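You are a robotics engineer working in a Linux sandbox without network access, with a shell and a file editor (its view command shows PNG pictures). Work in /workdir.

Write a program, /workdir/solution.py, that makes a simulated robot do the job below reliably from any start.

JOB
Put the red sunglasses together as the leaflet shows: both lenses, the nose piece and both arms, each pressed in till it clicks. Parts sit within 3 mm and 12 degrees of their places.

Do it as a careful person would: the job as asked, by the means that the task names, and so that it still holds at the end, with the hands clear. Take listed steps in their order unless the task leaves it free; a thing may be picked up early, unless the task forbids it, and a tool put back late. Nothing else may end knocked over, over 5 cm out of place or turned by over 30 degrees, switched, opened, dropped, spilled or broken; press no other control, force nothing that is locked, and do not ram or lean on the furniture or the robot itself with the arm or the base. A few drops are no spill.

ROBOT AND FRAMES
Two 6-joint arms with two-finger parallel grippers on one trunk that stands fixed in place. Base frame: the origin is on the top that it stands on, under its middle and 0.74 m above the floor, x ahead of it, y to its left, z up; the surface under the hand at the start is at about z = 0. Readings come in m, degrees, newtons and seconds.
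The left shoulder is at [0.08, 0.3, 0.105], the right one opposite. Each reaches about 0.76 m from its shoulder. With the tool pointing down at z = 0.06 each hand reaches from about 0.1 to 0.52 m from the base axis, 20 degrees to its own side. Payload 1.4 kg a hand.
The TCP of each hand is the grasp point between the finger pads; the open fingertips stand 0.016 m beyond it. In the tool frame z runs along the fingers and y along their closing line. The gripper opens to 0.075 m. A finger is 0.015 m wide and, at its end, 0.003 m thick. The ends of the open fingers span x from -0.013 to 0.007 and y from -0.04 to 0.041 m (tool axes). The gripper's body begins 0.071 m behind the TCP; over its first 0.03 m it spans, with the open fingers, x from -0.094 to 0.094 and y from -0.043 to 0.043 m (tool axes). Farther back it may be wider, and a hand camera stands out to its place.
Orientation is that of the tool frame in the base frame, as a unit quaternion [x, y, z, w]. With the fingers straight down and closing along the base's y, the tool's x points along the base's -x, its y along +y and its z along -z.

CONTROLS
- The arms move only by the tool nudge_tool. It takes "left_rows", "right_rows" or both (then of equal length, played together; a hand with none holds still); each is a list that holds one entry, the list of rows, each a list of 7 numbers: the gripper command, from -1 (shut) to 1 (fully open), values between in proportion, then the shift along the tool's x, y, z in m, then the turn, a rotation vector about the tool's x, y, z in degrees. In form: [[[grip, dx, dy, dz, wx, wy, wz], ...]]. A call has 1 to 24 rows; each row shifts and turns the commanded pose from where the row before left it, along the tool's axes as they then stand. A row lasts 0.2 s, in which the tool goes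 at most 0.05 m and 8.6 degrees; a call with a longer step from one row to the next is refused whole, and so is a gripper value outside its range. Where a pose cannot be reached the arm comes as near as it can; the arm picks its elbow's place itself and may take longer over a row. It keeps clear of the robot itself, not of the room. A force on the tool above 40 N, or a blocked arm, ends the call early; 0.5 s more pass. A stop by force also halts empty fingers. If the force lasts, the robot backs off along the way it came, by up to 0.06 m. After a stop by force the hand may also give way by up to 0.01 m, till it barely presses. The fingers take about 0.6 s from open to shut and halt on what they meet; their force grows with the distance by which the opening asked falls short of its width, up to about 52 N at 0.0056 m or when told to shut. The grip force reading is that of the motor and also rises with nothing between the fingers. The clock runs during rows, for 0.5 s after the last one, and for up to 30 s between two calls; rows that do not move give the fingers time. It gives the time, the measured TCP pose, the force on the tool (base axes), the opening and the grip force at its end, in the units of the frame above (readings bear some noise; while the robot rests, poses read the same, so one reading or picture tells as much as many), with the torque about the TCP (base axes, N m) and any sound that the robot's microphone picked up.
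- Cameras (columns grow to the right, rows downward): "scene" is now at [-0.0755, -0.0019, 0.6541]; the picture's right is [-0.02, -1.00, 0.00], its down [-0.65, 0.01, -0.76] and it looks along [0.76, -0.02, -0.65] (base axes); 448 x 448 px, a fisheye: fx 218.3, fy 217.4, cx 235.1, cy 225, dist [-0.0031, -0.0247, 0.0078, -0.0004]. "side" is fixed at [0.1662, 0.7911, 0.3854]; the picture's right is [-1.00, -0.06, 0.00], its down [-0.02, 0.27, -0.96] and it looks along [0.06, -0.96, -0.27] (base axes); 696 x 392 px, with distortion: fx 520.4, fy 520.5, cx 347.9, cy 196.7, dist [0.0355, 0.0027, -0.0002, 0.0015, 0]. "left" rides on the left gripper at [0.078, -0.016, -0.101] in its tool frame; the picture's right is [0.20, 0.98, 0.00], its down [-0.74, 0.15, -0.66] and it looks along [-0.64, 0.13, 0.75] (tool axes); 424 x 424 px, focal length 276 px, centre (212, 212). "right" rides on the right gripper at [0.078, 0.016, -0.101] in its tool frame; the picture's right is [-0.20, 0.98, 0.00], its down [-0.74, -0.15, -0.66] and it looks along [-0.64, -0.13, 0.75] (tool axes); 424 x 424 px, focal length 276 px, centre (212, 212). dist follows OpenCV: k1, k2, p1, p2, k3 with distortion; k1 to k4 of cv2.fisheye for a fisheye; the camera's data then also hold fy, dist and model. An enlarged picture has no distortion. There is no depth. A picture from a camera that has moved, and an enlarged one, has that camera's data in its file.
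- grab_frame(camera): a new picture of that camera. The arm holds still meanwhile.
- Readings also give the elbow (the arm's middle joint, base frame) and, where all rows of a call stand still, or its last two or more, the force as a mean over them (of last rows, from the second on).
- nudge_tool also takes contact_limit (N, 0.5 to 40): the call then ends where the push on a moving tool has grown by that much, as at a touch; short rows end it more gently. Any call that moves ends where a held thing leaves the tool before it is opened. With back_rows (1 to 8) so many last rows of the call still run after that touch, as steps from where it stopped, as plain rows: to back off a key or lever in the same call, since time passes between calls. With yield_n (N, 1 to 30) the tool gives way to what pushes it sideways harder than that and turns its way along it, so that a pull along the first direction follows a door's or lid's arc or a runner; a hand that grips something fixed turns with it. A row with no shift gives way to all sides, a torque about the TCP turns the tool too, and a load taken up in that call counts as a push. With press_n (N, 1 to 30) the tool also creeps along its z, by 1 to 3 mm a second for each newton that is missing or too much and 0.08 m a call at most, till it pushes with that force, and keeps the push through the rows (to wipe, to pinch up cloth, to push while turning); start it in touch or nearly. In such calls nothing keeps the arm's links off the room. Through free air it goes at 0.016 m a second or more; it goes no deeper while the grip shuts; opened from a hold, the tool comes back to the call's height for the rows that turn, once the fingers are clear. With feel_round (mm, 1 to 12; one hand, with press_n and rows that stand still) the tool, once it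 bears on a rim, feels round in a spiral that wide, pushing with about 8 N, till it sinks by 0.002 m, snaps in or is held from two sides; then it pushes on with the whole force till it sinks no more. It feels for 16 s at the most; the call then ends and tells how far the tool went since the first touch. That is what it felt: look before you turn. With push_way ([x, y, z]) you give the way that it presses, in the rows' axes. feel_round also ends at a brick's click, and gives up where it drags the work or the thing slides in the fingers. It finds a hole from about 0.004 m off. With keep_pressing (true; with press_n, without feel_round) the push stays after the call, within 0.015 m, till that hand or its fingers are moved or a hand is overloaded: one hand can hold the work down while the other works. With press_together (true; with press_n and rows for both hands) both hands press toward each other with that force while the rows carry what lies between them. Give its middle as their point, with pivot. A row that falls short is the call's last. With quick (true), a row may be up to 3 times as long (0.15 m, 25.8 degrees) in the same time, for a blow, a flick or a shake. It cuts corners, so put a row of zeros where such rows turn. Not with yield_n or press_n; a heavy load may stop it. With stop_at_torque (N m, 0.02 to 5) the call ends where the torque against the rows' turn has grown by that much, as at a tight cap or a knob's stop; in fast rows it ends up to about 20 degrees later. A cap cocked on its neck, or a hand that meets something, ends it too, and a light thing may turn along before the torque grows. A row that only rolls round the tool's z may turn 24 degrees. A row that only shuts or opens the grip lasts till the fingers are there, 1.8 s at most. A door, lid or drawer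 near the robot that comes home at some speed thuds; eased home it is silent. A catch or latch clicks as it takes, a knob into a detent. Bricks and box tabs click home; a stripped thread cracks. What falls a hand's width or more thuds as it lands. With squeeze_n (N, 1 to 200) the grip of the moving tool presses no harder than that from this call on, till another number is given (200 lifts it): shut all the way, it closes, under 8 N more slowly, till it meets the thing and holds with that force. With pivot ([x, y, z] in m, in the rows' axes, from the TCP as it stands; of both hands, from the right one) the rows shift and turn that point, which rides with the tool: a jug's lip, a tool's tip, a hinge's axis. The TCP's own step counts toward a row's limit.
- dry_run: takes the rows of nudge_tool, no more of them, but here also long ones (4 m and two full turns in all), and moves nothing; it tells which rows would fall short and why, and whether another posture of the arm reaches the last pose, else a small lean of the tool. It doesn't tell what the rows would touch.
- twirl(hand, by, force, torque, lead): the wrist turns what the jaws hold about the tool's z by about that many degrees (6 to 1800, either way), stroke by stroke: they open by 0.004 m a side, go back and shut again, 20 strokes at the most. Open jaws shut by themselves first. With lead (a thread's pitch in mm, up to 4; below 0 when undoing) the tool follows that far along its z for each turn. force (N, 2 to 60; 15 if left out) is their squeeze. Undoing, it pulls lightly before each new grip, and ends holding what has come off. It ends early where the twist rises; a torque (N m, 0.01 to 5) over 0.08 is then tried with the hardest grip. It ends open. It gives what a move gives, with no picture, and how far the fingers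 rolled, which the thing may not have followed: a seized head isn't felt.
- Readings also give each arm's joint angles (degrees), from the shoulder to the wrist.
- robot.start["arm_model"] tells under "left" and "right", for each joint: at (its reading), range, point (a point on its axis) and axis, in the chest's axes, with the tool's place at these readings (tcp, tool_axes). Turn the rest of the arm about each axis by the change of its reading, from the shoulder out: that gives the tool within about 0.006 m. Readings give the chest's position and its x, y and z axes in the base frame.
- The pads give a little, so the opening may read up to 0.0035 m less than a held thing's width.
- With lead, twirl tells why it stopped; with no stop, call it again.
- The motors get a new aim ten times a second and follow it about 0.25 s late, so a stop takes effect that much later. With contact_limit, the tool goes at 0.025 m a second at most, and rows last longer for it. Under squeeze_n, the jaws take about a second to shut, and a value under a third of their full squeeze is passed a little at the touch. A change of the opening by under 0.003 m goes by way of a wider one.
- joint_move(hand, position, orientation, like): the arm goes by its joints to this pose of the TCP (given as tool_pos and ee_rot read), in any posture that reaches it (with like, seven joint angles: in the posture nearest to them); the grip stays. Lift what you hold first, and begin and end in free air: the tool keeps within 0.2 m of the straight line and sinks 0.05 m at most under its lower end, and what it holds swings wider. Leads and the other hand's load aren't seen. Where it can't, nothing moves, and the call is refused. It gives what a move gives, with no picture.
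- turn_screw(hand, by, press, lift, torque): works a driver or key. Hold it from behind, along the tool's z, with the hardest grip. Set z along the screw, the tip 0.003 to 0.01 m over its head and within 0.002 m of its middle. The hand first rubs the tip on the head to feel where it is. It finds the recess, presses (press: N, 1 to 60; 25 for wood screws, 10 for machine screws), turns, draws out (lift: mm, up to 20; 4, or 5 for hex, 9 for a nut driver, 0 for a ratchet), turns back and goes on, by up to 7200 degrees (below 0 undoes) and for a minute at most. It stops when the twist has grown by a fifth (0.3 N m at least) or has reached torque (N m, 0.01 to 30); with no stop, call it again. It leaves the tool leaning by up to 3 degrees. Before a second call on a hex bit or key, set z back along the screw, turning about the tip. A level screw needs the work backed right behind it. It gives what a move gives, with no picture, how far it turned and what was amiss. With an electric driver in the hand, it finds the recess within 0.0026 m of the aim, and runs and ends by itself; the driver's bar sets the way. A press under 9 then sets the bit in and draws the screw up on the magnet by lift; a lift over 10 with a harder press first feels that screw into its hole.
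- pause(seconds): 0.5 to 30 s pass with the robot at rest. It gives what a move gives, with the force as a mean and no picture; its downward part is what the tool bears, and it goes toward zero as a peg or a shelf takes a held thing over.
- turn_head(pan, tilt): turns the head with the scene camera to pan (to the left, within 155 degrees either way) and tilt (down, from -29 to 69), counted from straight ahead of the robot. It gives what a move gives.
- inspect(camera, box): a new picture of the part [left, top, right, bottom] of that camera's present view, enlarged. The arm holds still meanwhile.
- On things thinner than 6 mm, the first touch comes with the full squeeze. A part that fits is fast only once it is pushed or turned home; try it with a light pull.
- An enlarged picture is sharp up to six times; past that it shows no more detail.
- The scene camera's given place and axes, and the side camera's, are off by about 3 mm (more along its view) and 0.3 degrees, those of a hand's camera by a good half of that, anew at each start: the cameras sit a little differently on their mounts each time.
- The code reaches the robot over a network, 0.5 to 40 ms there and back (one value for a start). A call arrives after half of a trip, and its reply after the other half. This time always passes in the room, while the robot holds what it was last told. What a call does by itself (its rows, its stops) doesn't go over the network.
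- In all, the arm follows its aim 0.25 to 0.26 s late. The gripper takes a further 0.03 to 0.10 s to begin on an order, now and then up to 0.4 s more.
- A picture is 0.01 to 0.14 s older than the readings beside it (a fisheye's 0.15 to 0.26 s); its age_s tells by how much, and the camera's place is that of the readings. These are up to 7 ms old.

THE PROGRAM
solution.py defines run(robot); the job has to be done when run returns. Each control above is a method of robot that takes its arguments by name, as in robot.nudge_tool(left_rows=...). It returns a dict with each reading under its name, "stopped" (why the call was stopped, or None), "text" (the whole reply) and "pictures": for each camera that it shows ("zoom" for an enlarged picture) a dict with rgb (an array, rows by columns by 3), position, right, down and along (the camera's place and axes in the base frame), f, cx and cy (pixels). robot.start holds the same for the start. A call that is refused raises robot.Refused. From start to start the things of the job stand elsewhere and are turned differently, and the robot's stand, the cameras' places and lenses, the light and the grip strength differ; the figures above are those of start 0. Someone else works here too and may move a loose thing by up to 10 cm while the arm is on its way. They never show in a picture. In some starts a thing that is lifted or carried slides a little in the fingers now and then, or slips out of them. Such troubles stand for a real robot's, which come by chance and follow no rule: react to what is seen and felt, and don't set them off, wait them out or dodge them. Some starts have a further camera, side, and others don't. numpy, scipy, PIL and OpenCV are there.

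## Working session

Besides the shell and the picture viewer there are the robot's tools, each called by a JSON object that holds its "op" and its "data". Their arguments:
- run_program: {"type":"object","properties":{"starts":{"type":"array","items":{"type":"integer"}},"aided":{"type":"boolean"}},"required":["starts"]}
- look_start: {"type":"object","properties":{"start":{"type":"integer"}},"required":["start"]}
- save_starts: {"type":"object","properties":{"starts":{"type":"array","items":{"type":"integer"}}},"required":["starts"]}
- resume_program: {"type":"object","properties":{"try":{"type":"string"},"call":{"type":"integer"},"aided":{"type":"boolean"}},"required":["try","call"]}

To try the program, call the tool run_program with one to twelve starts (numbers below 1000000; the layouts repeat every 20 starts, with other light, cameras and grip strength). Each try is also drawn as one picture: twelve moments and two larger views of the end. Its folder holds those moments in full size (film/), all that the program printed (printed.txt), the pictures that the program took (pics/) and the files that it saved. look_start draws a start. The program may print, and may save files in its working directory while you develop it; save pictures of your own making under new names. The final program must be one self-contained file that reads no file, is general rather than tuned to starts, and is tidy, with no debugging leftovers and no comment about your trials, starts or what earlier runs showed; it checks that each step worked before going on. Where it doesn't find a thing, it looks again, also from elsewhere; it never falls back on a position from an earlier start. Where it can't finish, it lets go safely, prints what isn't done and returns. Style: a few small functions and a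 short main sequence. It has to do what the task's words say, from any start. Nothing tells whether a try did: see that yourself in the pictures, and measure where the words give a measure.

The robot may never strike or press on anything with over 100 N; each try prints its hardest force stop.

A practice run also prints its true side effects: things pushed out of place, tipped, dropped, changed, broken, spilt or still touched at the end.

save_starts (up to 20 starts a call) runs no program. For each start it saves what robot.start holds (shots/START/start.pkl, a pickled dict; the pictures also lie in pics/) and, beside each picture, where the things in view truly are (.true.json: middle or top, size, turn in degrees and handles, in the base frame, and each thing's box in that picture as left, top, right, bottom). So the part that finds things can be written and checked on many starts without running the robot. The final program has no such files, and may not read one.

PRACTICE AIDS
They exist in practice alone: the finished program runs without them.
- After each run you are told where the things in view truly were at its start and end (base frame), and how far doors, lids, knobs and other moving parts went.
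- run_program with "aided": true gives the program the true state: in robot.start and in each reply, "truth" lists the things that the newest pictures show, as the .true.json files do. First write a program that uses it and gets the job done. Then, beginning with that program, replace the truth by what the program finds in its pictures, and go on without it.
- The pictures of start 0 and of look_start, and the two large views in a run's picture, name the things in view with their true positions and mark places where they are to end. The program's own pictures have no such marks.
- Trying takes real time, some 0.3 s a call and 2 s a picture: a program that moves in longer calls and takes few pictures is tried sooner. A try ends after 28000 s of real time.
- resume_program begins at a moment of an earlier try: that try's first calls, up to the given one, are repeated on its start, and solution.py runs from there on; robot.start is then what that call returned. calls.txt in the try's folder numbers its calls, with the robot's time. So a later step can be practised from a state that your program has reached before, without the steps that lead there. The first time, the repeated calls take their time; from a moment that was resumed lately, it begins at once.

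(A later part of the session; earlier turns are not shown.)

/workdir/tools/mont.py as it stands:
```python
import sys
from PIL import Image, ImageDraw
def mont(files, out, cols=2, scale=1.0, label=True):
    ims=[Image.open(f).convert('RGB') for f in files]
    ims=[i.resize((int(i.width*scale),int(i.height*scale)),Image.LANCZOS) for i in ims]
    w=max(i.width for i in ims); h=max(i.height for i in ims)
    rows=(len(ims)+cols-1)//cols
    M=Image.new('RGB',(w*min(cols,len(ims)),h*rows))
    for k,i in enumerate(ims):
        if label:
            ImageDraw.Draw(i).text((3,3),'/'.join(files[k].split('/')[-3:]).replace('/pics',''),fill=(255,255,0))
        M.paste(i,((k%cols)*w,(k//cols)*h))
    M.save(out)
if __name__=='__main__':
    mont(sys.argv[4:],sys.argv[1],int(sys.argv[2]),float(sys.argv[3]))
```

{"op": "run_program", "data": {"starts": [0]}}

```text
start 0: the program ran to its end; ended at 41 s after 58 calls; force stops 0; side effects: none; picture: runs/003_start0/film.png
truly, at the start (base frame, m): dark lens middle [0.194, 0.07, 0.024], turned -90.0 degrees; sunglasses arm middle [0.297, 0.062, 0.08], turned -90.0 degrees; dark lens middle [0.194, -0.23, 0.024], turned -90.0 degrees; sunglasses arm middle [0.297, -0.218, 0.08], turned -90.0 degrees; nose piece middle [0.322, -0.156, 0.015], turned -29.0 degrees; green work board middle [0.284, -0.08, 0.019], turned -90.0 degrees; sunglasses frame middle [0.224, -0.08, 0.016], turned -90.0 degrees; leaflet middle [0.58, -0.054, 0.133], turned -90.0 degrees; folded grey t-shirt middle [0.1, 0.598, 0.029], turned -89.0 degrees; folded grey t-shirt middle [0.107, 0.601, 0.009], turned -91.0 degrees
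truly, at the end (base frame, m): dark lens middle [0.194, 0.07, 0.024], turned -90.0 degrees; sunglasses arm middle [0.297, 0.062, 0.08], turned -90.0 degrees; dark lens middle [0.194, -0.23, 0.024], turned -90.0 degrees; sunglasses arm middle [0.29, -0.217, 0.079], turned -90.0 degrees; nose piece middle [0.322, -0.156, 0.015], turned -29.0 degrees; sunglasses frame middle [0.224, -0.08, 0.016], turned -90.0 degrees; green work board middle [0.284, -0.08, 0.019], turned -90.0 degrees; leaflet middle [0.58, -0.054, 0.133], turned -90.0 degrees; folded grey t-shirt middle [0.1, 0.598, 0.029], turned -89.0 degrees; folded grey t-shirt middle [0.107, 0.601, 0.009], turned -91.0 degrees
, 89.6, 43.3] 0.075 None []
ax1 -1 27.9 [238.  -92.7 154. ] [ 0.34  0.34 -0.34] [2.3, 2.7, 2.3] [42.8, 7.1, 0.0, 90.5, 82.4, 89.6, 43.2] 0.075 None []
ax1 -1 28.6 [238.1 -93.9 153.9] [ 0.34  0.34 -0.34] [2.2, 3.1, 1.5] [42.6, 7.0, 0.0, 90.7, 82.4, 89.6, 43.0] 0.075 None []
ax1 -1 29.3 [238.4 -94.5 154.5] [ 0.34  0.23 -0.46] [1.5, 2.3, 0.8] [42.5, 6.8, 0.0, 90.7, 82.4, 89.6, 42.9] 0.075 None []
ax1 -1 30.0 [237.6 -96.5 154.1] [ 0.34  0.34 -0.46] [3.0, 3.3, 2.1] [42.3, 6.5, 0.0, 91.1, 82.4, 89.6, 42.7] 0.075 None []
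ax2 1 30.7 [237.4 -96.5 153. ] [ 0.23  0.34 -0.34] [1.5, 2.5, 1.8] [42.3, 6.5, 0.0, 91.4, 82.2, 89.6, 42.7] 0.075 None []
ax2 1 31.4 [237.4 -96.6 153. ] [ 0.23  0.34 -0.34] [2.0, 3.0, 1.6] [42.3, 6.5, 0.0, 91.5, 82.2, 89.6, 42.7] 0.075 None []
ax2 1 32.1 [237.  -97.2 151.9] [ 0.23  0.34 -0.34] [2.2, 3.4, 1.5] [42.3, 6.4, 0.0, 91.8, 81.9, 89.6, 42.7] 0.075 None []
ax2 1 32.9 [237.4 -96.9 151. ] [ 0.34  0.34 -0.46] [3.0, 3.5, 1.7] [42.3, 6.4, 0.0, 92.0, 81.6, 89.6, 42.7] 0.075 None []
ax2 1 33.6 [237.  -97.3 149.8] [ 0.23  0.46 -0.46] [1.1, 3.1, 1.2] [42.3, 6.3, 0.0, 92.4, 81.4, 89.6, 42.7] 0.075 None []
ax2 1 34.3 [237.  -96.7 148.8] [ 0.34  0.34 -0.34] [1.3, 2.3, 1.0] [42.3, 6.3, 0.0, 92.6, 81.2, 89.6, 42.7] 0.075 None []
ax2 1 35.0 [237.8 -97.2 148.2] [ 0.34  0.34 -0.34] [2.1, 1.9, 2.0] [42.2, 6.3, 0.0, 92.7, 81.0, 89.6, 42.6] 0.075 None []
ax2 1 35.7 [237.7 -97.  147.6] [ 0.34  0.23 -0.34] [0.7, 2.7, 1.4] [42.2, 6.3, 0.0, 92.9, 80.8, 89.6, 42.6] 0.075 None []
ax2 -1 36.4 [237.6 -96.8 147.7] [ 0.34  0.23 -0.34] [-0.2, -0.4, 0.3] [42.3, 6.3, 0.0, 92.8, 80.8, 89.6, 42.6] 0.075 None []
ax2 -1 37.1 [237.7 -96.4 148.3] [ 0.46  0.23 -0.34] [-0.9, -1.0, -1.4] [42.3, 6.3, 0.0, 92.7, 80.9, 89.6, 42.6] 0.075 None []
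ax2 -1 37.8 [238.2 -96.3 148.7] [ 0.46  0.11 -0.34] [-0.9, -0.9, -1.5] [42.2, 6.3, 0.0, 92.5, 80.9, 89.6, 42.6] 0.075 None []
ax2 -1 38.5 [238.6 -95.9 150.9] [ 0.57  0.   -0.34] [2.0, 1.8, 1.4] [42.3, 6.3, 0.0, 92.1, 81.2, 89.6, 42.6] 0.075 None []
ax2 -1 39.3 [238.3 -95.8 151.7] [ 0.57  0.   -0.34] [-2.4, -1.7, -1.9] [42.3, 6.3, 0.0, 91.8, 81.5, 89.6, 42.6] 0.075 None []
ax2 -1 40.0 [238.2 -96.5 152.1] [ 0.57  0.11 -0.34] [-0.2, -1.0, -2.3] [42.2, 6.3, 0.0, 91.8, 81.7, 89.6, 42.6] 0.075 None []
ax2 -1 40.7 [238.  -96.4 152.6] [ 0.57  0.11 -0.34] [-0.5, -0.4, -1.8] [42.2, 6.3, 0.0, 91.6, 81.8, 89.6, 42.6] 0.075 None []
ax2 -1 41.4 [238.5 -96.2 153.8] [ 0.57  0.   -0.34] [-3.3, -2.6, -1.9] [42.2, 6.4, 0.0, 91.3, 82.0, 89.6, 42.5] 0.075 None []
```

```bash
cd /workdir; head -72 runs/003_start0/printed.txt | cut -c1-600; ls runs/003_start0/pics; P=runs/003_start0/pics; python3 tools/mont.py view/a.png 3 1 $(ls $P/*.png | tail -3)
```

```text
/workdir/runs/003_start0 ['.link', 'solution.py', 'printed.txt', 'pics']
start 0.0 [ 398.1 -297.5  131.2] [ 0.23  0.   -0.23] [-0.5, -0.4, -0.2] [0.2, 24.9, 0.0, 72.7, 82.4, 89.8, 0.4] 0.075 None ['scene', 'right', 'left', 'side']
up 0.8 [ 397.5 -297.5  154.1] [ 0.23 -0.23 -0.23] [-5.8, 0.1, -2.6] [0.3, 25.5, 0.0, 66.5, 87.8, 89.8, 0.4] 0.075 None []
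t: 0.8
left_tool_pos: [0.3989, 0.297, 0.1315]
left_ee_rot: [-0.003, 1.0, -0.003, 0.002]
left_ft_force: [1.4, 0.8, 0.1]
left_moment: [0.0, 0.0, 0.02]
left_width: 0.0752
left_gripper_force: 0.1
left_joint angles: [0.3, 24.9, 0.0, 72.6, 82.2, 89.7, 0.6]
left_elbow: [0.1918, 0.2989, 0.3403]
right_tool_pos: [0.3975, -0.2975, 0.1541]
right_ee_rot: [0.002, 1.0, 0.002, 0.002]
right_ft_force: [-5.8, 0.1, -2.6]
right_moment: [0.03, -0.02, 0.01]
right_width: 0.075
right_gripper_force: 0.0
right_joint angles: [0.3, 25.5, 0.0, 66.5, 87.8, 89.8, 0.4]
right_elbow: [0.196, -0.3008, 0.344]
right hand out of reach, approached as far as the arm can: row 1 (row 1: joint 4 at its end (1 is at the shoulder); short by 0.007 m and 0.0 degrees)
right joints allow a turn about the tool's z of: [120.0, -120.0]
chest position: [0.0, 0.0001, 0.105]
chest axes: [[1.0, 0.0, 0.0], [0.0, 1.0, 0.0], [0.0, 0.0, 1.0]]
head pan, tilt: [-1.3, 40.8]
dict_keys(['stopped', 'text', 't', 'left_tool_pos', 'left_ee_rot', 'left_ft_force', 'left_moment', 'left_width', 'left_gripper_force', 'left_joint angles', 'left_elbow', 'right_tool_pos', 'right_ee_rot', 'right_ft_force', 'right_moment', 'right_width', 'right_gripper_force', 'right_joint angles', 'right_elbow', 'right hand out of reach, approached as far as the arm can', "right joints allow a turn about the tool's z of", 'chest position', 'chest axes', 'head pan, tilt', 'pictures'])
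over 2.9 [236.9 -97.4 154.6] [0.34 0.34 0.11] [-1.1, -2.4, -2.1] [42.3, 6.3, 0.0, 91.3, 82.4, 89.6, 42.2] 0.075 None []
zero 3.8 [236.9 -97.3 154.7] [0.34 0.34 0.11] [-0.6, 0.5, -1.6] [42.3, 6.3, 0.0, 91.3, 82.4, 89.5, 42.2] 0.075 None []
zero 4.7 [236.9 -97.3 154.7] [0.34 0.34 0.11] [-1.6, -0.5, -0.3] [42.3, 6.3, 0.0, 91.3, 82.4, 89.5, 42.2] 0.075 None []
pause 7.2 [236.9 -97.3 154.7] [0.34 0.34 0.11] [-1.1, -1.0, -0.1] [42.3, 6.3, 0.0, 91.2, 82.4, 89.5, 42.2] 0.075 None []
every row is in reach
{'stopped': None, 'text': 'right hand would fall short: row 1 (row 1: joint 4 at its end (1 is at the shoulder); short by 0.453 m and 0.0 degrees; no clear posture reaches the last pose from here)', 'right hand would fall short': 'row 1 (row 1: joint 4 at its end (1 is at the shoulder); short by 0.453 m and 0.0 degrees; no clear posture reaches the last pose from here)', 'pictures': {}}
ax0 1 7.9 [236.8 -97.2 154.8] [0.34 0.34 0.11] [0.3, -0.9, -0.9] [42.3, 6.3, 0.0, 91.2, 82.4, 89.5, 42.2] 0.075 None []
ax0 1 8.6 [236.1 -97.2 154.6] [0.34 0.34 0.11] [2.8, 1.2, 2.3] [42.4, 6.2, 0.0, 91.3, 82.4, 89.5, 42.4] 0.075 None []
ax0 1 9.3 [234.6 -96.9 154.6] [0.34 0.34 0.11] [2.9, 1.7, 0.8] [42.7, 6.0, 0.0, 91.6, 82.4, 89.5, 42.6] 0.075 None []
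ax0 1 10.0 [233.8 -96.6 154.5] [0.34 0.34 0.11] [3.4, 2.9, 1.5] [42.8, 5.9, 0.0, 91.7, 82.4, 89.6, 42.7] 0.075 None []
ax0 1 10.8 [233.  -97.5 154.7] [0.34 0.34 0.11] [1.5, 3.0, 1.8] [42.8, 5.7, 0.0, 91.9, 82.4, 89.6, 42.7] 0.075 None []
ax0 1 11.5 [232.1 -97.  154.8] [0.34 0.34 0.  ] [3.0, 1.9, 1.6] [43.0, 5.6, 0.0, 92.0, 82.4, 89.6, 42.9] 0.075 None []
ax0 1 12.2 [231.5 -96.7 154.6] [0.34 0.34 0.  ] [2.5, 1.9, 2.3] [43.1, 5.5, 0.0, 92.1, 82.4, 89.6, 43.0] 0.075 None []
ax0 1 12.9 [230.  -96.8 154.6] [0.34 0.34 0.  ] [4.0, 1.0, 1.8] [43.3, 5.3, 0.0, 92.3, 82.4, 89.6, 43.3] 0.075 None []
ax0 -1 13.6 [230.1 -97.3 154.5] [ 0.34  0.34 -0.11] [0.3, 0.1, -0.9] [43.2, 5.3, 0.0, 92.4, 82.4, 89.6, 43.3] 0.075 None []
ax0 -1 14.3 [231.1 -97.5 154.9] [ 0.34  0.34 -0.23] [-2.6, -2.3, -2.4] [43.0, 5.3, 0.0, 92.3, 82.4, 89.6, 43.3] 0.075 None []
ax0 -1 15.0 [231.5 -97.3 155.2] [ 0.34  0.34 -0.34] [-1.8, -1.7, -1.9] [43.0, 5.4, 0.0, 92.2, 82.4, 89.6, 43.3] 0.075 None []
ax0 -1 15.7 [233.  -96.9 154.7] [ 0.34  0.34 -0.46] [-3.4, -2.1, -3.4] [42.8, 5.6, 0.0, 92.0, 82.3, 89.6, 43.2] 0.075 None []
ax0 -1 16.5 [234.6 -96.3 155. ] [ 0.46  0.23 -0.46] [-2.7, -1.6, -2.7] [42.7, 5.9, 0.0, 91.6, 82.4, 89.6, 43.1] 0.075 None []
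ax0 -1 17.2 [235.1 -96.8 154.9] [ 0.46  0.23 -0.46] [-1.1, -0.3, 0.5] [42.6, 5.9, 0.0, 91.6, 82.3, 89.6, 43.0] 0.075 None []
ax0 -1 17.9 [236.  -95.9 155.1] [ 0.46  0.11 -0.46] [-2.4, -1.5, -1.3] [42.6, 6.1, 0.0, 91.3, 82.3, 89.6, 43.0] 0.075 None []
ax0 -1 18.6 [237.5 -96.1 155.2] [ 0.46  0.11 -0.46] [-2.7, -2.5, -1.9] [42.4, 6.3, 0.0, 91.1, 82.4, 89.6, 42.8] 0.075 None []
ax1 1 19.3 [237.2 -95.7 154.9] [ 0.46  0.23 -0.34] [-1.5, -1.4, -1.5] [42.5, 6.4, 0.0, 91.1, 82.3, 89.6, 42.8] 0.075 None []
ax1 1 20.0 [237.1 -95.3 155.1] [ 0.46  0.23 -0.34] [-2.7, -2.0, -1.7] [42.5, 6.5, 0.0, 91.0, 82.4, 89.6, 42.8] 0.075 None []
ax1 1 20.7 [237.6 -94.1 155.1] [ 0.46  0.11 -0.11] [-2.3, -2.3, -2.4] [42.7, 6.7, 0.0, 90.7, 82.4, 89.6, 42.8] 0.075 None []
ax1 1 21.4 [237.9 -92.5 155.1] [0.46 0.11 0.  ] [-2.0, -1.8, -2.2] [42.8, 7.0, 0.0, 90.4, 82.4, 89.6, 42.8] 0.075 None []
ax1 1 22.2 [237.9 -91.9 155.1] [0.46 0.11 0.  ] [-3.5, -4.2, -2.0] [42.9, 7.0, 0.0, 90.3, 82.4, 89.6, 42.9] 0.075 None []
ax1 1 22.9 [238.  -90.6 155. ] [0.57 0.   0.  ] [0.0, -0.9, 0.7] [43.1, 7.2, 0.0, 90.1, 82.4, 89.6, 43.1] 0.075 None []
ax1 1 23.6 [237.5 -89.8 154.6] [0.46 0.11 0.  ] [-3.5, -2.7, -3.2] [43.3, 7.4, 0.0, 90.0, 82.4, 89.6, 43.3] 0.075 None []
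ax1 1 24.3 [237.8 -88.3 155.2] [0.57 0.   0.  ] [-1.9, -2.8, -1.7] [43.4, 7.5, 0.0, 89.7, 82.4, 89.6, 43.5] 0.075 None []
ax1 -1 25.0 [238.2 -89.3 154.8] [ 0.46  0.11 -0.23] [1.0, 0.9, 0.3] [43.2, 7.5, 0.0, 89.8, 82.4, 89.6, 43.4] 0.075 None []
ax1 -1 25.7 [238.1 -89.9 154.6] [ 0.34  0.23 -0.34] [1.1, 2.7, 0.9] [43.1, 7.4, 0.0, 90.0, 82.4, 89.6, 43.4] 0.075 None []
ax1 -1 26.4 [237.8 -90.6 154.5] [ 0.34  0.23 -0.34] [2.7, 3.1, 1.5] [43.1, 7.3, 0.0, 90.2, 82.4, 89.6, 43.4] 0.075 None []
ax1 -1 27.1 [238.3 -91.3 154.3] [ 0.46  0.23 -0.46] [1.6, 2.4, 0.7] [42.9, 7.3, 0.0, 90.2, 82.4, 89.6, 43.3] 0.075 None []
ax1 -1 27.9 [238.  -92.7 154. ] [ 0.34  0.34 -0.34] [2.3, 2.7, 2.3] [42.8, 7.1, 0.0, 90.5, 82.4, 89.6, 43.2] 0.075 None []
ax1 -1 28.6 [238.1 -93.9 153.9] [ 0.34  0.34 -0.34] [2.2, 3.1, 1.5] [42.6, 7.0, 0.0, 90.7, 82.4, 89.6, 43.0] 0.075 None []
ax1 -1 29.3 [238.4 -94.5 154.5] [ 0.34  0.23 -0.46] [1.5, 2.3, 0.8] [42.5, 6.8, 0.0, 90.7, 82.4, 89.6, 42.9] 0.075 None []
ax1 -1 30.0 [237.6 -96.5 154.1] [ 0.34  0.34 -0.46] [3.0, 3.3, 2.1] [42.3, 6.5, 0.0, 91.1, 82.4, 89.6, 42.7] 0.075 None []
ax2 1 30.7 [237.4 -96.5 153. ] [ 0.23  0.34 -0.34] [1.5, 2.5, 1.8] [42.3, 6.5, 0.0, 91.4, 82.2, 89.6, 42.7] 0.075 None []
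ax2 1 31.4 [237.4 -96.6 153. ] [ 0.23  0.34 -0.34] [2.0, 3.0, 1.6] [42.3, 6.5, 0.0, 91.5, 82.2, 89.6, 42.7] 0.075 None []
ax2 1 32.1 [237.  -97.2 151.9] [ 0.23  0.34 -0.34] [2.2, 3.4, 1.5] [42.3, 6.4, 0.0, 91.8, 81.9, 89.6, 42.7] 0.075 None []
ax2 1 32.9 [237.4 -96.9 151. ] [ 0.34  0.34 -0.46] [3.0, 3.5, 1.7] [42.3, 6.4, 0.0, 92.0, 81.6, 89.6, 42.7] 0.075 None []
ax2 1 33.6 [237.  -97.3 149.8] [ 0.23  0.46 -0.46] [1.1, 3.1, 1.2] [42.3, 6.3, 0.0, 92.4, 81.4, 89.6, 42.7] 0.075 None []
ax2 1 34.3 [237.  -96.7 148.8] [ 0.34  0.34 -0.34] [1.3, 2.3, 1.0] [42.3, 6.3, 0.0, 92.6, 81.2, 89.6, 42.7] 0.075 None []
ax2 1 35.0 [237.8 -97.2 148.2] [ 0.34  0.34 -0.34] [2.1, 1.9, 2.0] [42.2, 6.3, 0.0, 92.7, 81.0, 89.6, 42.6] 0.075 None []
ax2 1 35.7 [237.7 -97.  147.6] [ 0.34  0.23 -0.34] [0.7, 2.7, 1.4] [42.2, 6.3, 0.0, 92.9, 80.8, 89.6, 42.6] 0.075 None []
000_left.json
000_left.png
000_right.json
000_right.png
000_scene.json
000_scene.png
000_side.json
000_side.png
063_right.json
063_right.png
064_scene.json
064_scene.png
065_side.json
065_side.png
```

View /workdir/view/a.png

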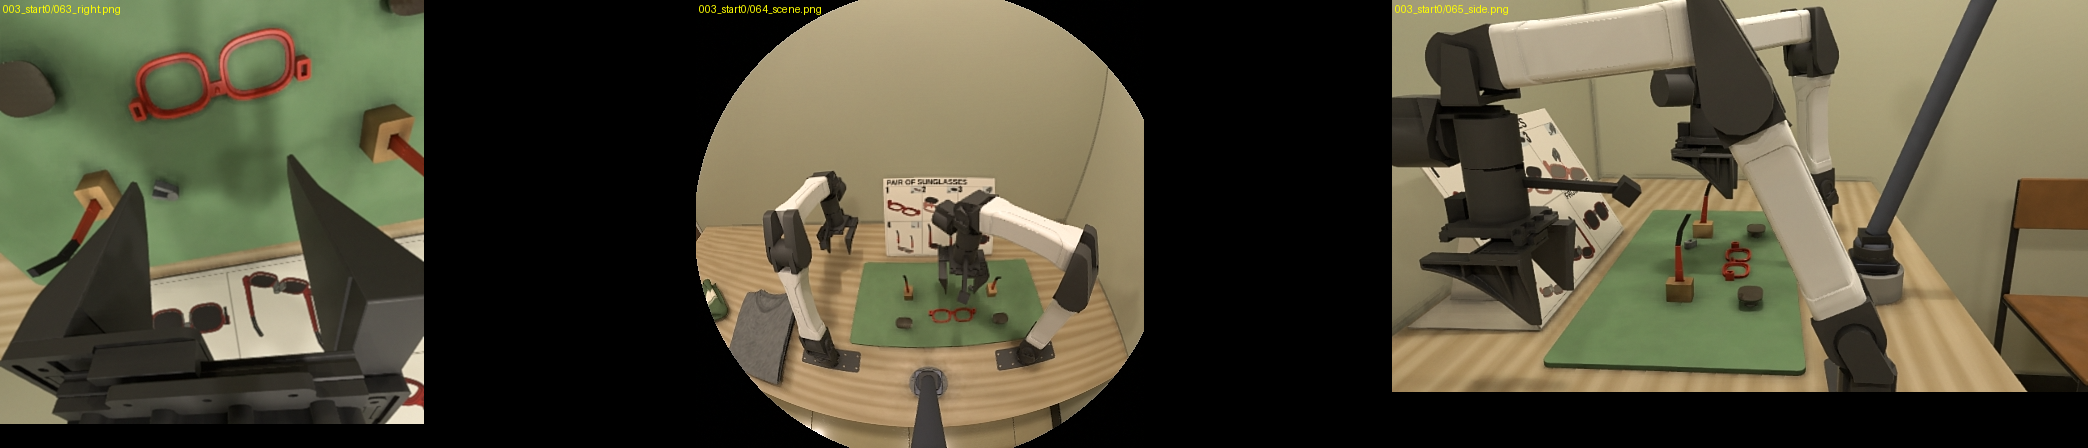

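```bash
cd /workdir; cat > dev.py <<'EOF'
import numpy as np, pickle, os
from scipy.spatial.transform import Rotation as Rot
np.set_printoptions(precision=4, suppress=True, linewidth=200)
DOWN=Rot.from_quat([0,1,0,0])
def pose(r,h): return np.array(r[h+'_tool_pos']), Rot.from_quat(r[h+'_ee_rot'])
def show(tag,r,h):
    p,R=pose(r,h)
    print(tag, r['t'], np.round(p*1000,1), np.round((R*DOWN.inv()).as_rotvec(degrees=True),2), r[h+'_ft_force'], r[h+'_joint angles'], r[h+'_width'], r['stopped'], [l for l in r['text'].split('\n') if 'reach' in l or 'sound' in l or 'click' in l])
class Arm:
    def __init__(s,robot,h):
        s.robot=robot; s.h=h; s.p,s.R=pose(robot.start,h); s.grip=1; s.r=robot.start
    def go(s,p=None,R=None,grip=None,step=0.03,tag='go',**kw):
        p=s.p if p is None else np.array(p,float); R=s.R if R is None else R
        if grip is not None: s.grip=grip
        rv=(s.R.inv()*R).as_rotvec(degrees=True)
        n=max(1,int(np.ceil(max(np.linalg.norm(p-s.p)/step,np.linalg.norm(rv)/8))))
        rows=[]; Rc=s.R
        for i in range(n):
            rows.append([s.grip,*Rc.inv().apply((p-s.p)/n),*(rv/n)]); Rc=Rc*Rot.from_rotvec(rv/n,degrees=True)
        rows=[[float(v) for v in r] for r in rows]
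        for i in range(0,n,24):
            s.r=s.robot.nudge_tool(**{s.h+'_rows':[rows[i:i+24]]},**kw)
        s.p,s.R=p,R
        show(tag,s.r,s.h); return s.r
def yaw(a): return Rot.from_euler('z',a,degrees=True)*DOWN
def project(cam,P):
    d=np.atleast_2d(P)-cam['position']; z=d@cam['along']; x=d@cam['right']/z; y=d@cam['down']/z
    if cam.get('model')=='fisheye':
        r=np.hypot(x,y); th=np.arctan(r); k=cam['dist']; s=th*(1+k[0]*th**2+k[1]*th**4+k[2]*th**6+k[3]*th**8)/r; x,y=x*s,y*s
    return np.c_[cam['f']*x+cam['cx'],cam.get('fy',cam['f'])*y+cam['cy']]
def zoom(robot,name,cam,P,half):
    u,v=project(cam,P)[0]
    return robot.inspect(camera=name,box=[int(u-half),int(v-half),int(u+half),int(v+half)])
EOF
cat > solution.py <<'EOF'
import sys; sys.path.insert(0,'/workdir')
from dev import *
def run(robot):
    L=Arm(robot,'left'); Rr=Arm(robot,'right')
    side=robot.start['pictures']['side']
    robot.inspect(camera='side',box=[0,90,260,340])
    robot.inspect(camera='side',box=[70,250,190,340])
    L.go(R=yaw(-90))
    robot.inspect(camera='side',box=[0,90,260,340])
    robot.inspect(camera='side',box=[60,250,200,340])
    L.go(grip=-1); L.go()
    robot.inspect(camera='side',box=[0,90,260,340])
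    robot.inspect(camera='side',box=[70,250,190,340])
    robot.grab_frame(camera='left')
    robot.inspect(camera='left',box=[160,120,260,220])
    L.go(R=yaw(0))
    robot.inspect(camera='side',box=[0,90,260,340])
    robot.inspect(camera='side',box=[70,250,190,340])
EOF
```

```text
(no output)
```

{"op": "run_program", "data": {"starts": [0]}}

```text
start 0: the program ran to its end; ended at 8 s after 14 calls; force stops 0; side effects: none; picture: runs/004_start0/film.png
truly, at the start (base frame, m): dark lens middle [0.194, 0.07, 0.024], turned -90.0 degrees; sunglasses arm middle [0.297, 0.062, 0.08], turned -90.0 degrees; dark lens middle [0.194, -0.23, 0.024], turned -90.0 degrees; sunglasses arm middle [0.297, -0.218, 0.08], turned -90.0 degrees; nose piece middle [0.322, -0.156, 0.015], turned -29.0 degrees; green work board middle [0.284, -0.08, 0.019], turned -90.0 degrees; sunglasses frame middle [0.224, -0.08, 0.016], turned -90.0 degrees; leaflet middle [0.58, -0.054, 0.133], turned -90.0 degrees; folded grey t-shirt middle [0.1, 0.598, 0.029], turned -89.0 degrees; folded grey t-shirt middle [0.107, 0.601, 0.009], turned -91.0 degrees
truly, at the end (base frame, m): dark lens middle [0.194, 0.07, 0.024], turned -90.0 degrees; sunglasses arm middle [0.297, 0.062, 0.08], turned -90.0 degrees; dark lens middle [0.194, -0.23, 0.024], turned -90.0 degrees; sunglasses arm middle [0.297, -0.218, 0.08], turned -90.0 degrees; nose piece middle [0.322, -0.156, 0.015], turned -29.0 degrees; green work board middle [0.284, -0.08, 0.019], turned -90.0 degrees; sunglasses frame middle [0.224, -0.08, 0.016], turned -90.0 degrees; leaflet middle [0.58, -0.054, 0.133], turned -90.0 degrees; folded grey t-shirt middle [0.1, 0.598, 0.029], turned -89.0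 degrees; folded grey t-shirt middle [0.107, 0.601, 0.009], turned -91.0 degrees
go 3.1 [398.8 297.9 130.8] [ -0.13   0.   -89.84] [4.4, -0.5, 1.0] [7.7, 15.5, 0.0, 85.6, 79.0, 89.9, -82.0] 0.0752 None []
go 4.2 [399.  297.3 131.6] [ -0.13   0.   -90.  ] [0.8, -0.2, 0.9] [7.8, 15.5, 0.0, 85.4, 79.2, 89.9, -82.2] 0.0 None []
go 4.9 [398.9 297.3 131.6] [ -0.13   0.   -90.  ] [1.9, -0.1, 1.7] [7.8, 15.5, 0.0, 85.4, 79.2, 89.9, -82.2] 0.0 None []
go 7.9 [398.4 296.5 131.5] [-0.11 -0.11 -0.46] [5.2, -0.2, 1.6] [0.5, 24.9, 0.0, 72.6, 82.3, 89.9, 0.2] 0.0 None []
```

```bash
cd /workdir; P=runs/004_start0/pics; ls $P | grep png | tr '\n' ' '; python3 tools/mont.py view/a.png 4 0.7 $(ls $P/*.png | tail -10)
```

```text
000_left.png 000_right.png 000_scene.png 000_side.png 001_zoom.png 002_zoom.png 004_zoom.png 005_zoom.png 008_zoom.png 009_zoom.png 010_left.png 011_zoom.png 014_zoom.png 015_zoom.png 
```

View /workdir/view/a.png

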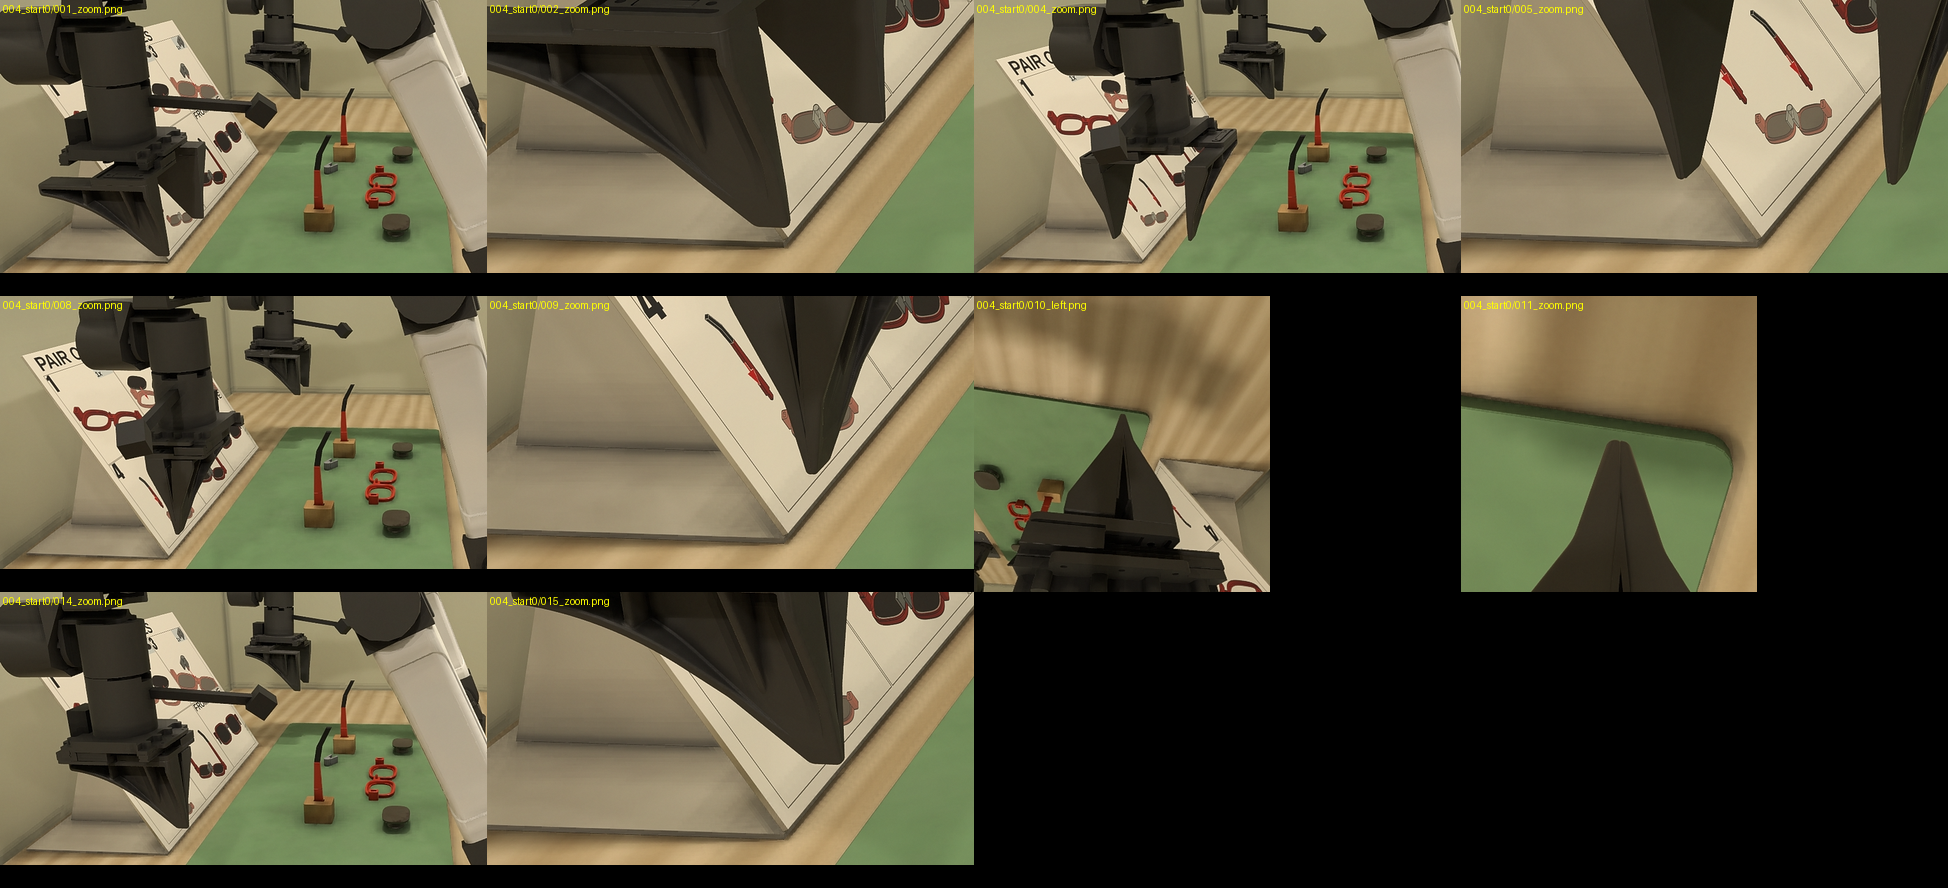

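```bash
cd /workdir; cat > solution.py <<'EOF'
import sys; sys.path.insert(0,'/workdir')
from dev import *
def shots(robot,h,pts,half):
    cam=robot.grab_frame(camera=h)['pictures'][h]
    return cam
def run(robot):
    L=Arm(robot,'left'); A=Arm(robot,'right')
    A.go([0.38,-0.36,0.14]); A.go([0.2,-0.34,0.14]); A.go([0.17,-0.2,0.14]); A.go([0.18,-0.08,0.14])
    A.go([0.235,-0.08,0.07])
    robot.grab_frame(camera='right')
    for box in ([60,0,360,300],[100,60,220,180],[200,50,320,170],[170,90,250,170]):
        robot.inspect(camera='right',box=box)
    A.go([0.2,-0.08,0.1]); A.go([0.2,-0.08,0.1],yaw(90)); A.go([0.224,-0.09,0.07])
    robot.grab_frame(camera='right')
    for box in ([60,0,360,300],[150,0,270,120],[150,70,270,190],[150,130,270,250]):
        robot.inspect(camera='right',box=box)
EOF
```

```text
(no output)
```

{"op": "run_program", "data": {"starts": [0]}}

```text
start 0: the program ran to its end; ended at 12 s after 18 calls; force stops 0; side effects: none; picture: runs/005_start0/film.png
truly, at the start (base frame, m): dark lens middle [0.194, 0.07, 0.024], turned -90.0 degrees; sunglasses arm middle [0.297, 0.062, 0.08], turned -90.0 degrees; dark lens middle [0.194, -0.23, 0.024], turned -90.0 degrees; sunglasses arm middle [0.297, -0.218, 0.08], turned -90.0 degrees; nose piece middle [0.322, -0.156, 0.015], turned -29.0 degrees; green work board middle [0.284, -0.08, 0.019], turned -90.0 degrees; sunglasses frame middle [0.224, -0.08, 0.016], turned -90.0 degrees; leaflet middle [0.58, -0.054, 0.133], turned -90.0 degrees; folded grey t-shirt middle [0.1, 0.598, 0.029], turned -89.0 degrees; folded grey t-shirt middle [0.107, 0.601, 0.009], turned -91.0 degrees
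truly, at the end (base frame, m): dark lens middle [0.194, 0.07, 0.024], turned -90.0 degrees; sunglasses arm middle [0.297, 0.062, 0.08], turned -90.0 degrees; dark lens middle [0.194, -0.23, 0.024], turned -90.0 degrees; sunglasses arm middle [0.297, -0.218, 0.08], turned -90.0 degrees; nose piece middle [0.322, -0.156, 0.015], turned -29.0 degrees; sunglasses frame middle [0.224, -0.08, 0.016], turned -90.0 degrees; green work board middle [0.284, -0.08, 0.019], turned -90.0 degrees; leaflet middle [0.58, -0.054, 0.133], turned -90.0 degrees; folded grey t-shirt middle [0.1, 0.598, 0.029], turned -89.0 degrees; folded grey t-shirt middle [0.107, 0.601, 0.009], turned -91.0 degrees
go 1.1 [ 380.7 -359.9  139.5] [ 0.11 -0.11 -0.46] [3.4, -0.3, 0.5] [-9.4, 22.0, 0.0, 74.9, 83.0, 89.9, -8.9] 0.075 None []
go 3.0 [ 201.9 -340.1  140.4] [ 0.   -0.23 -0.46] [3.2, -0.4, 1.6] [-12.3, -18.0, 0.0, 116.2, 81.6, 89.9, -11.9] 0.075 None []
go 4.6 [ 169.2 -200.1  140. ] [0.34 0.34 0.11] [-0.2, 0.1, -2.0] [32.7, -19.4, 0.0, 117.3, 82.2, 89.6, 32.7] 0.075 None []
go 6.1 [178.8 -81.1 140.3] [0.34 0.34 0.11] [-2.3, -2.6, -1.9] [53.1, 0.2, 0.0, 101.0, 78.8, 89.6, 53.1] 0.075 None []
go 7.2 [233.9 -79.8  71.7] [ 0.34  0.11 -0.46] [-0.3, 0.3, 2.7] [45.1, 9.2, 0.0, 106.9, 63.7, 89.7, 45.5] 0.075 None []
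go 8.2 [199.6 -79.9  98.9] [0.34 0.23 0.11] [0.2, -0.5, -2.4] [50.0, 3.4, 0.0, 107.1, 69.4, 89.7, 49.9] 0.075 None []
go 11.1 [200.1 -78.8  99.8] [ 0.25  0.25 89.84] [1.5, 3.0, 0.9] [62.0, 6.5, 0.0, 103.5, 70.2, 89.8, -27.9] 0.075 None []
go 12.0 [223.4 -89.4  71.2] [ 0.13  0.13 89.84] [-0.1, -0.1, 1.8] [57.2, 8.0, 0.0, 108.3, 63.7, 89.8, -32.7] 0.075 None []
```

```bash
cd /workdir; P=$(ls -d runs/* | tail -1)/pics; ls $P | grep png | tr '\n' ' '; python3 tools/mont.py view/a.png 5 0.95 $(ls $P/*.png | tail -10)
```

```text
000_left.png 000_right.png 000_scene.png 000_side.png 007_right.png 008_zoom.png 009_zoom.png 010_zoom.png 011_zoom.png 016_right.png 017_zoom.png 018_zoom.png 019_zoom.png 020_zoom.png 
```

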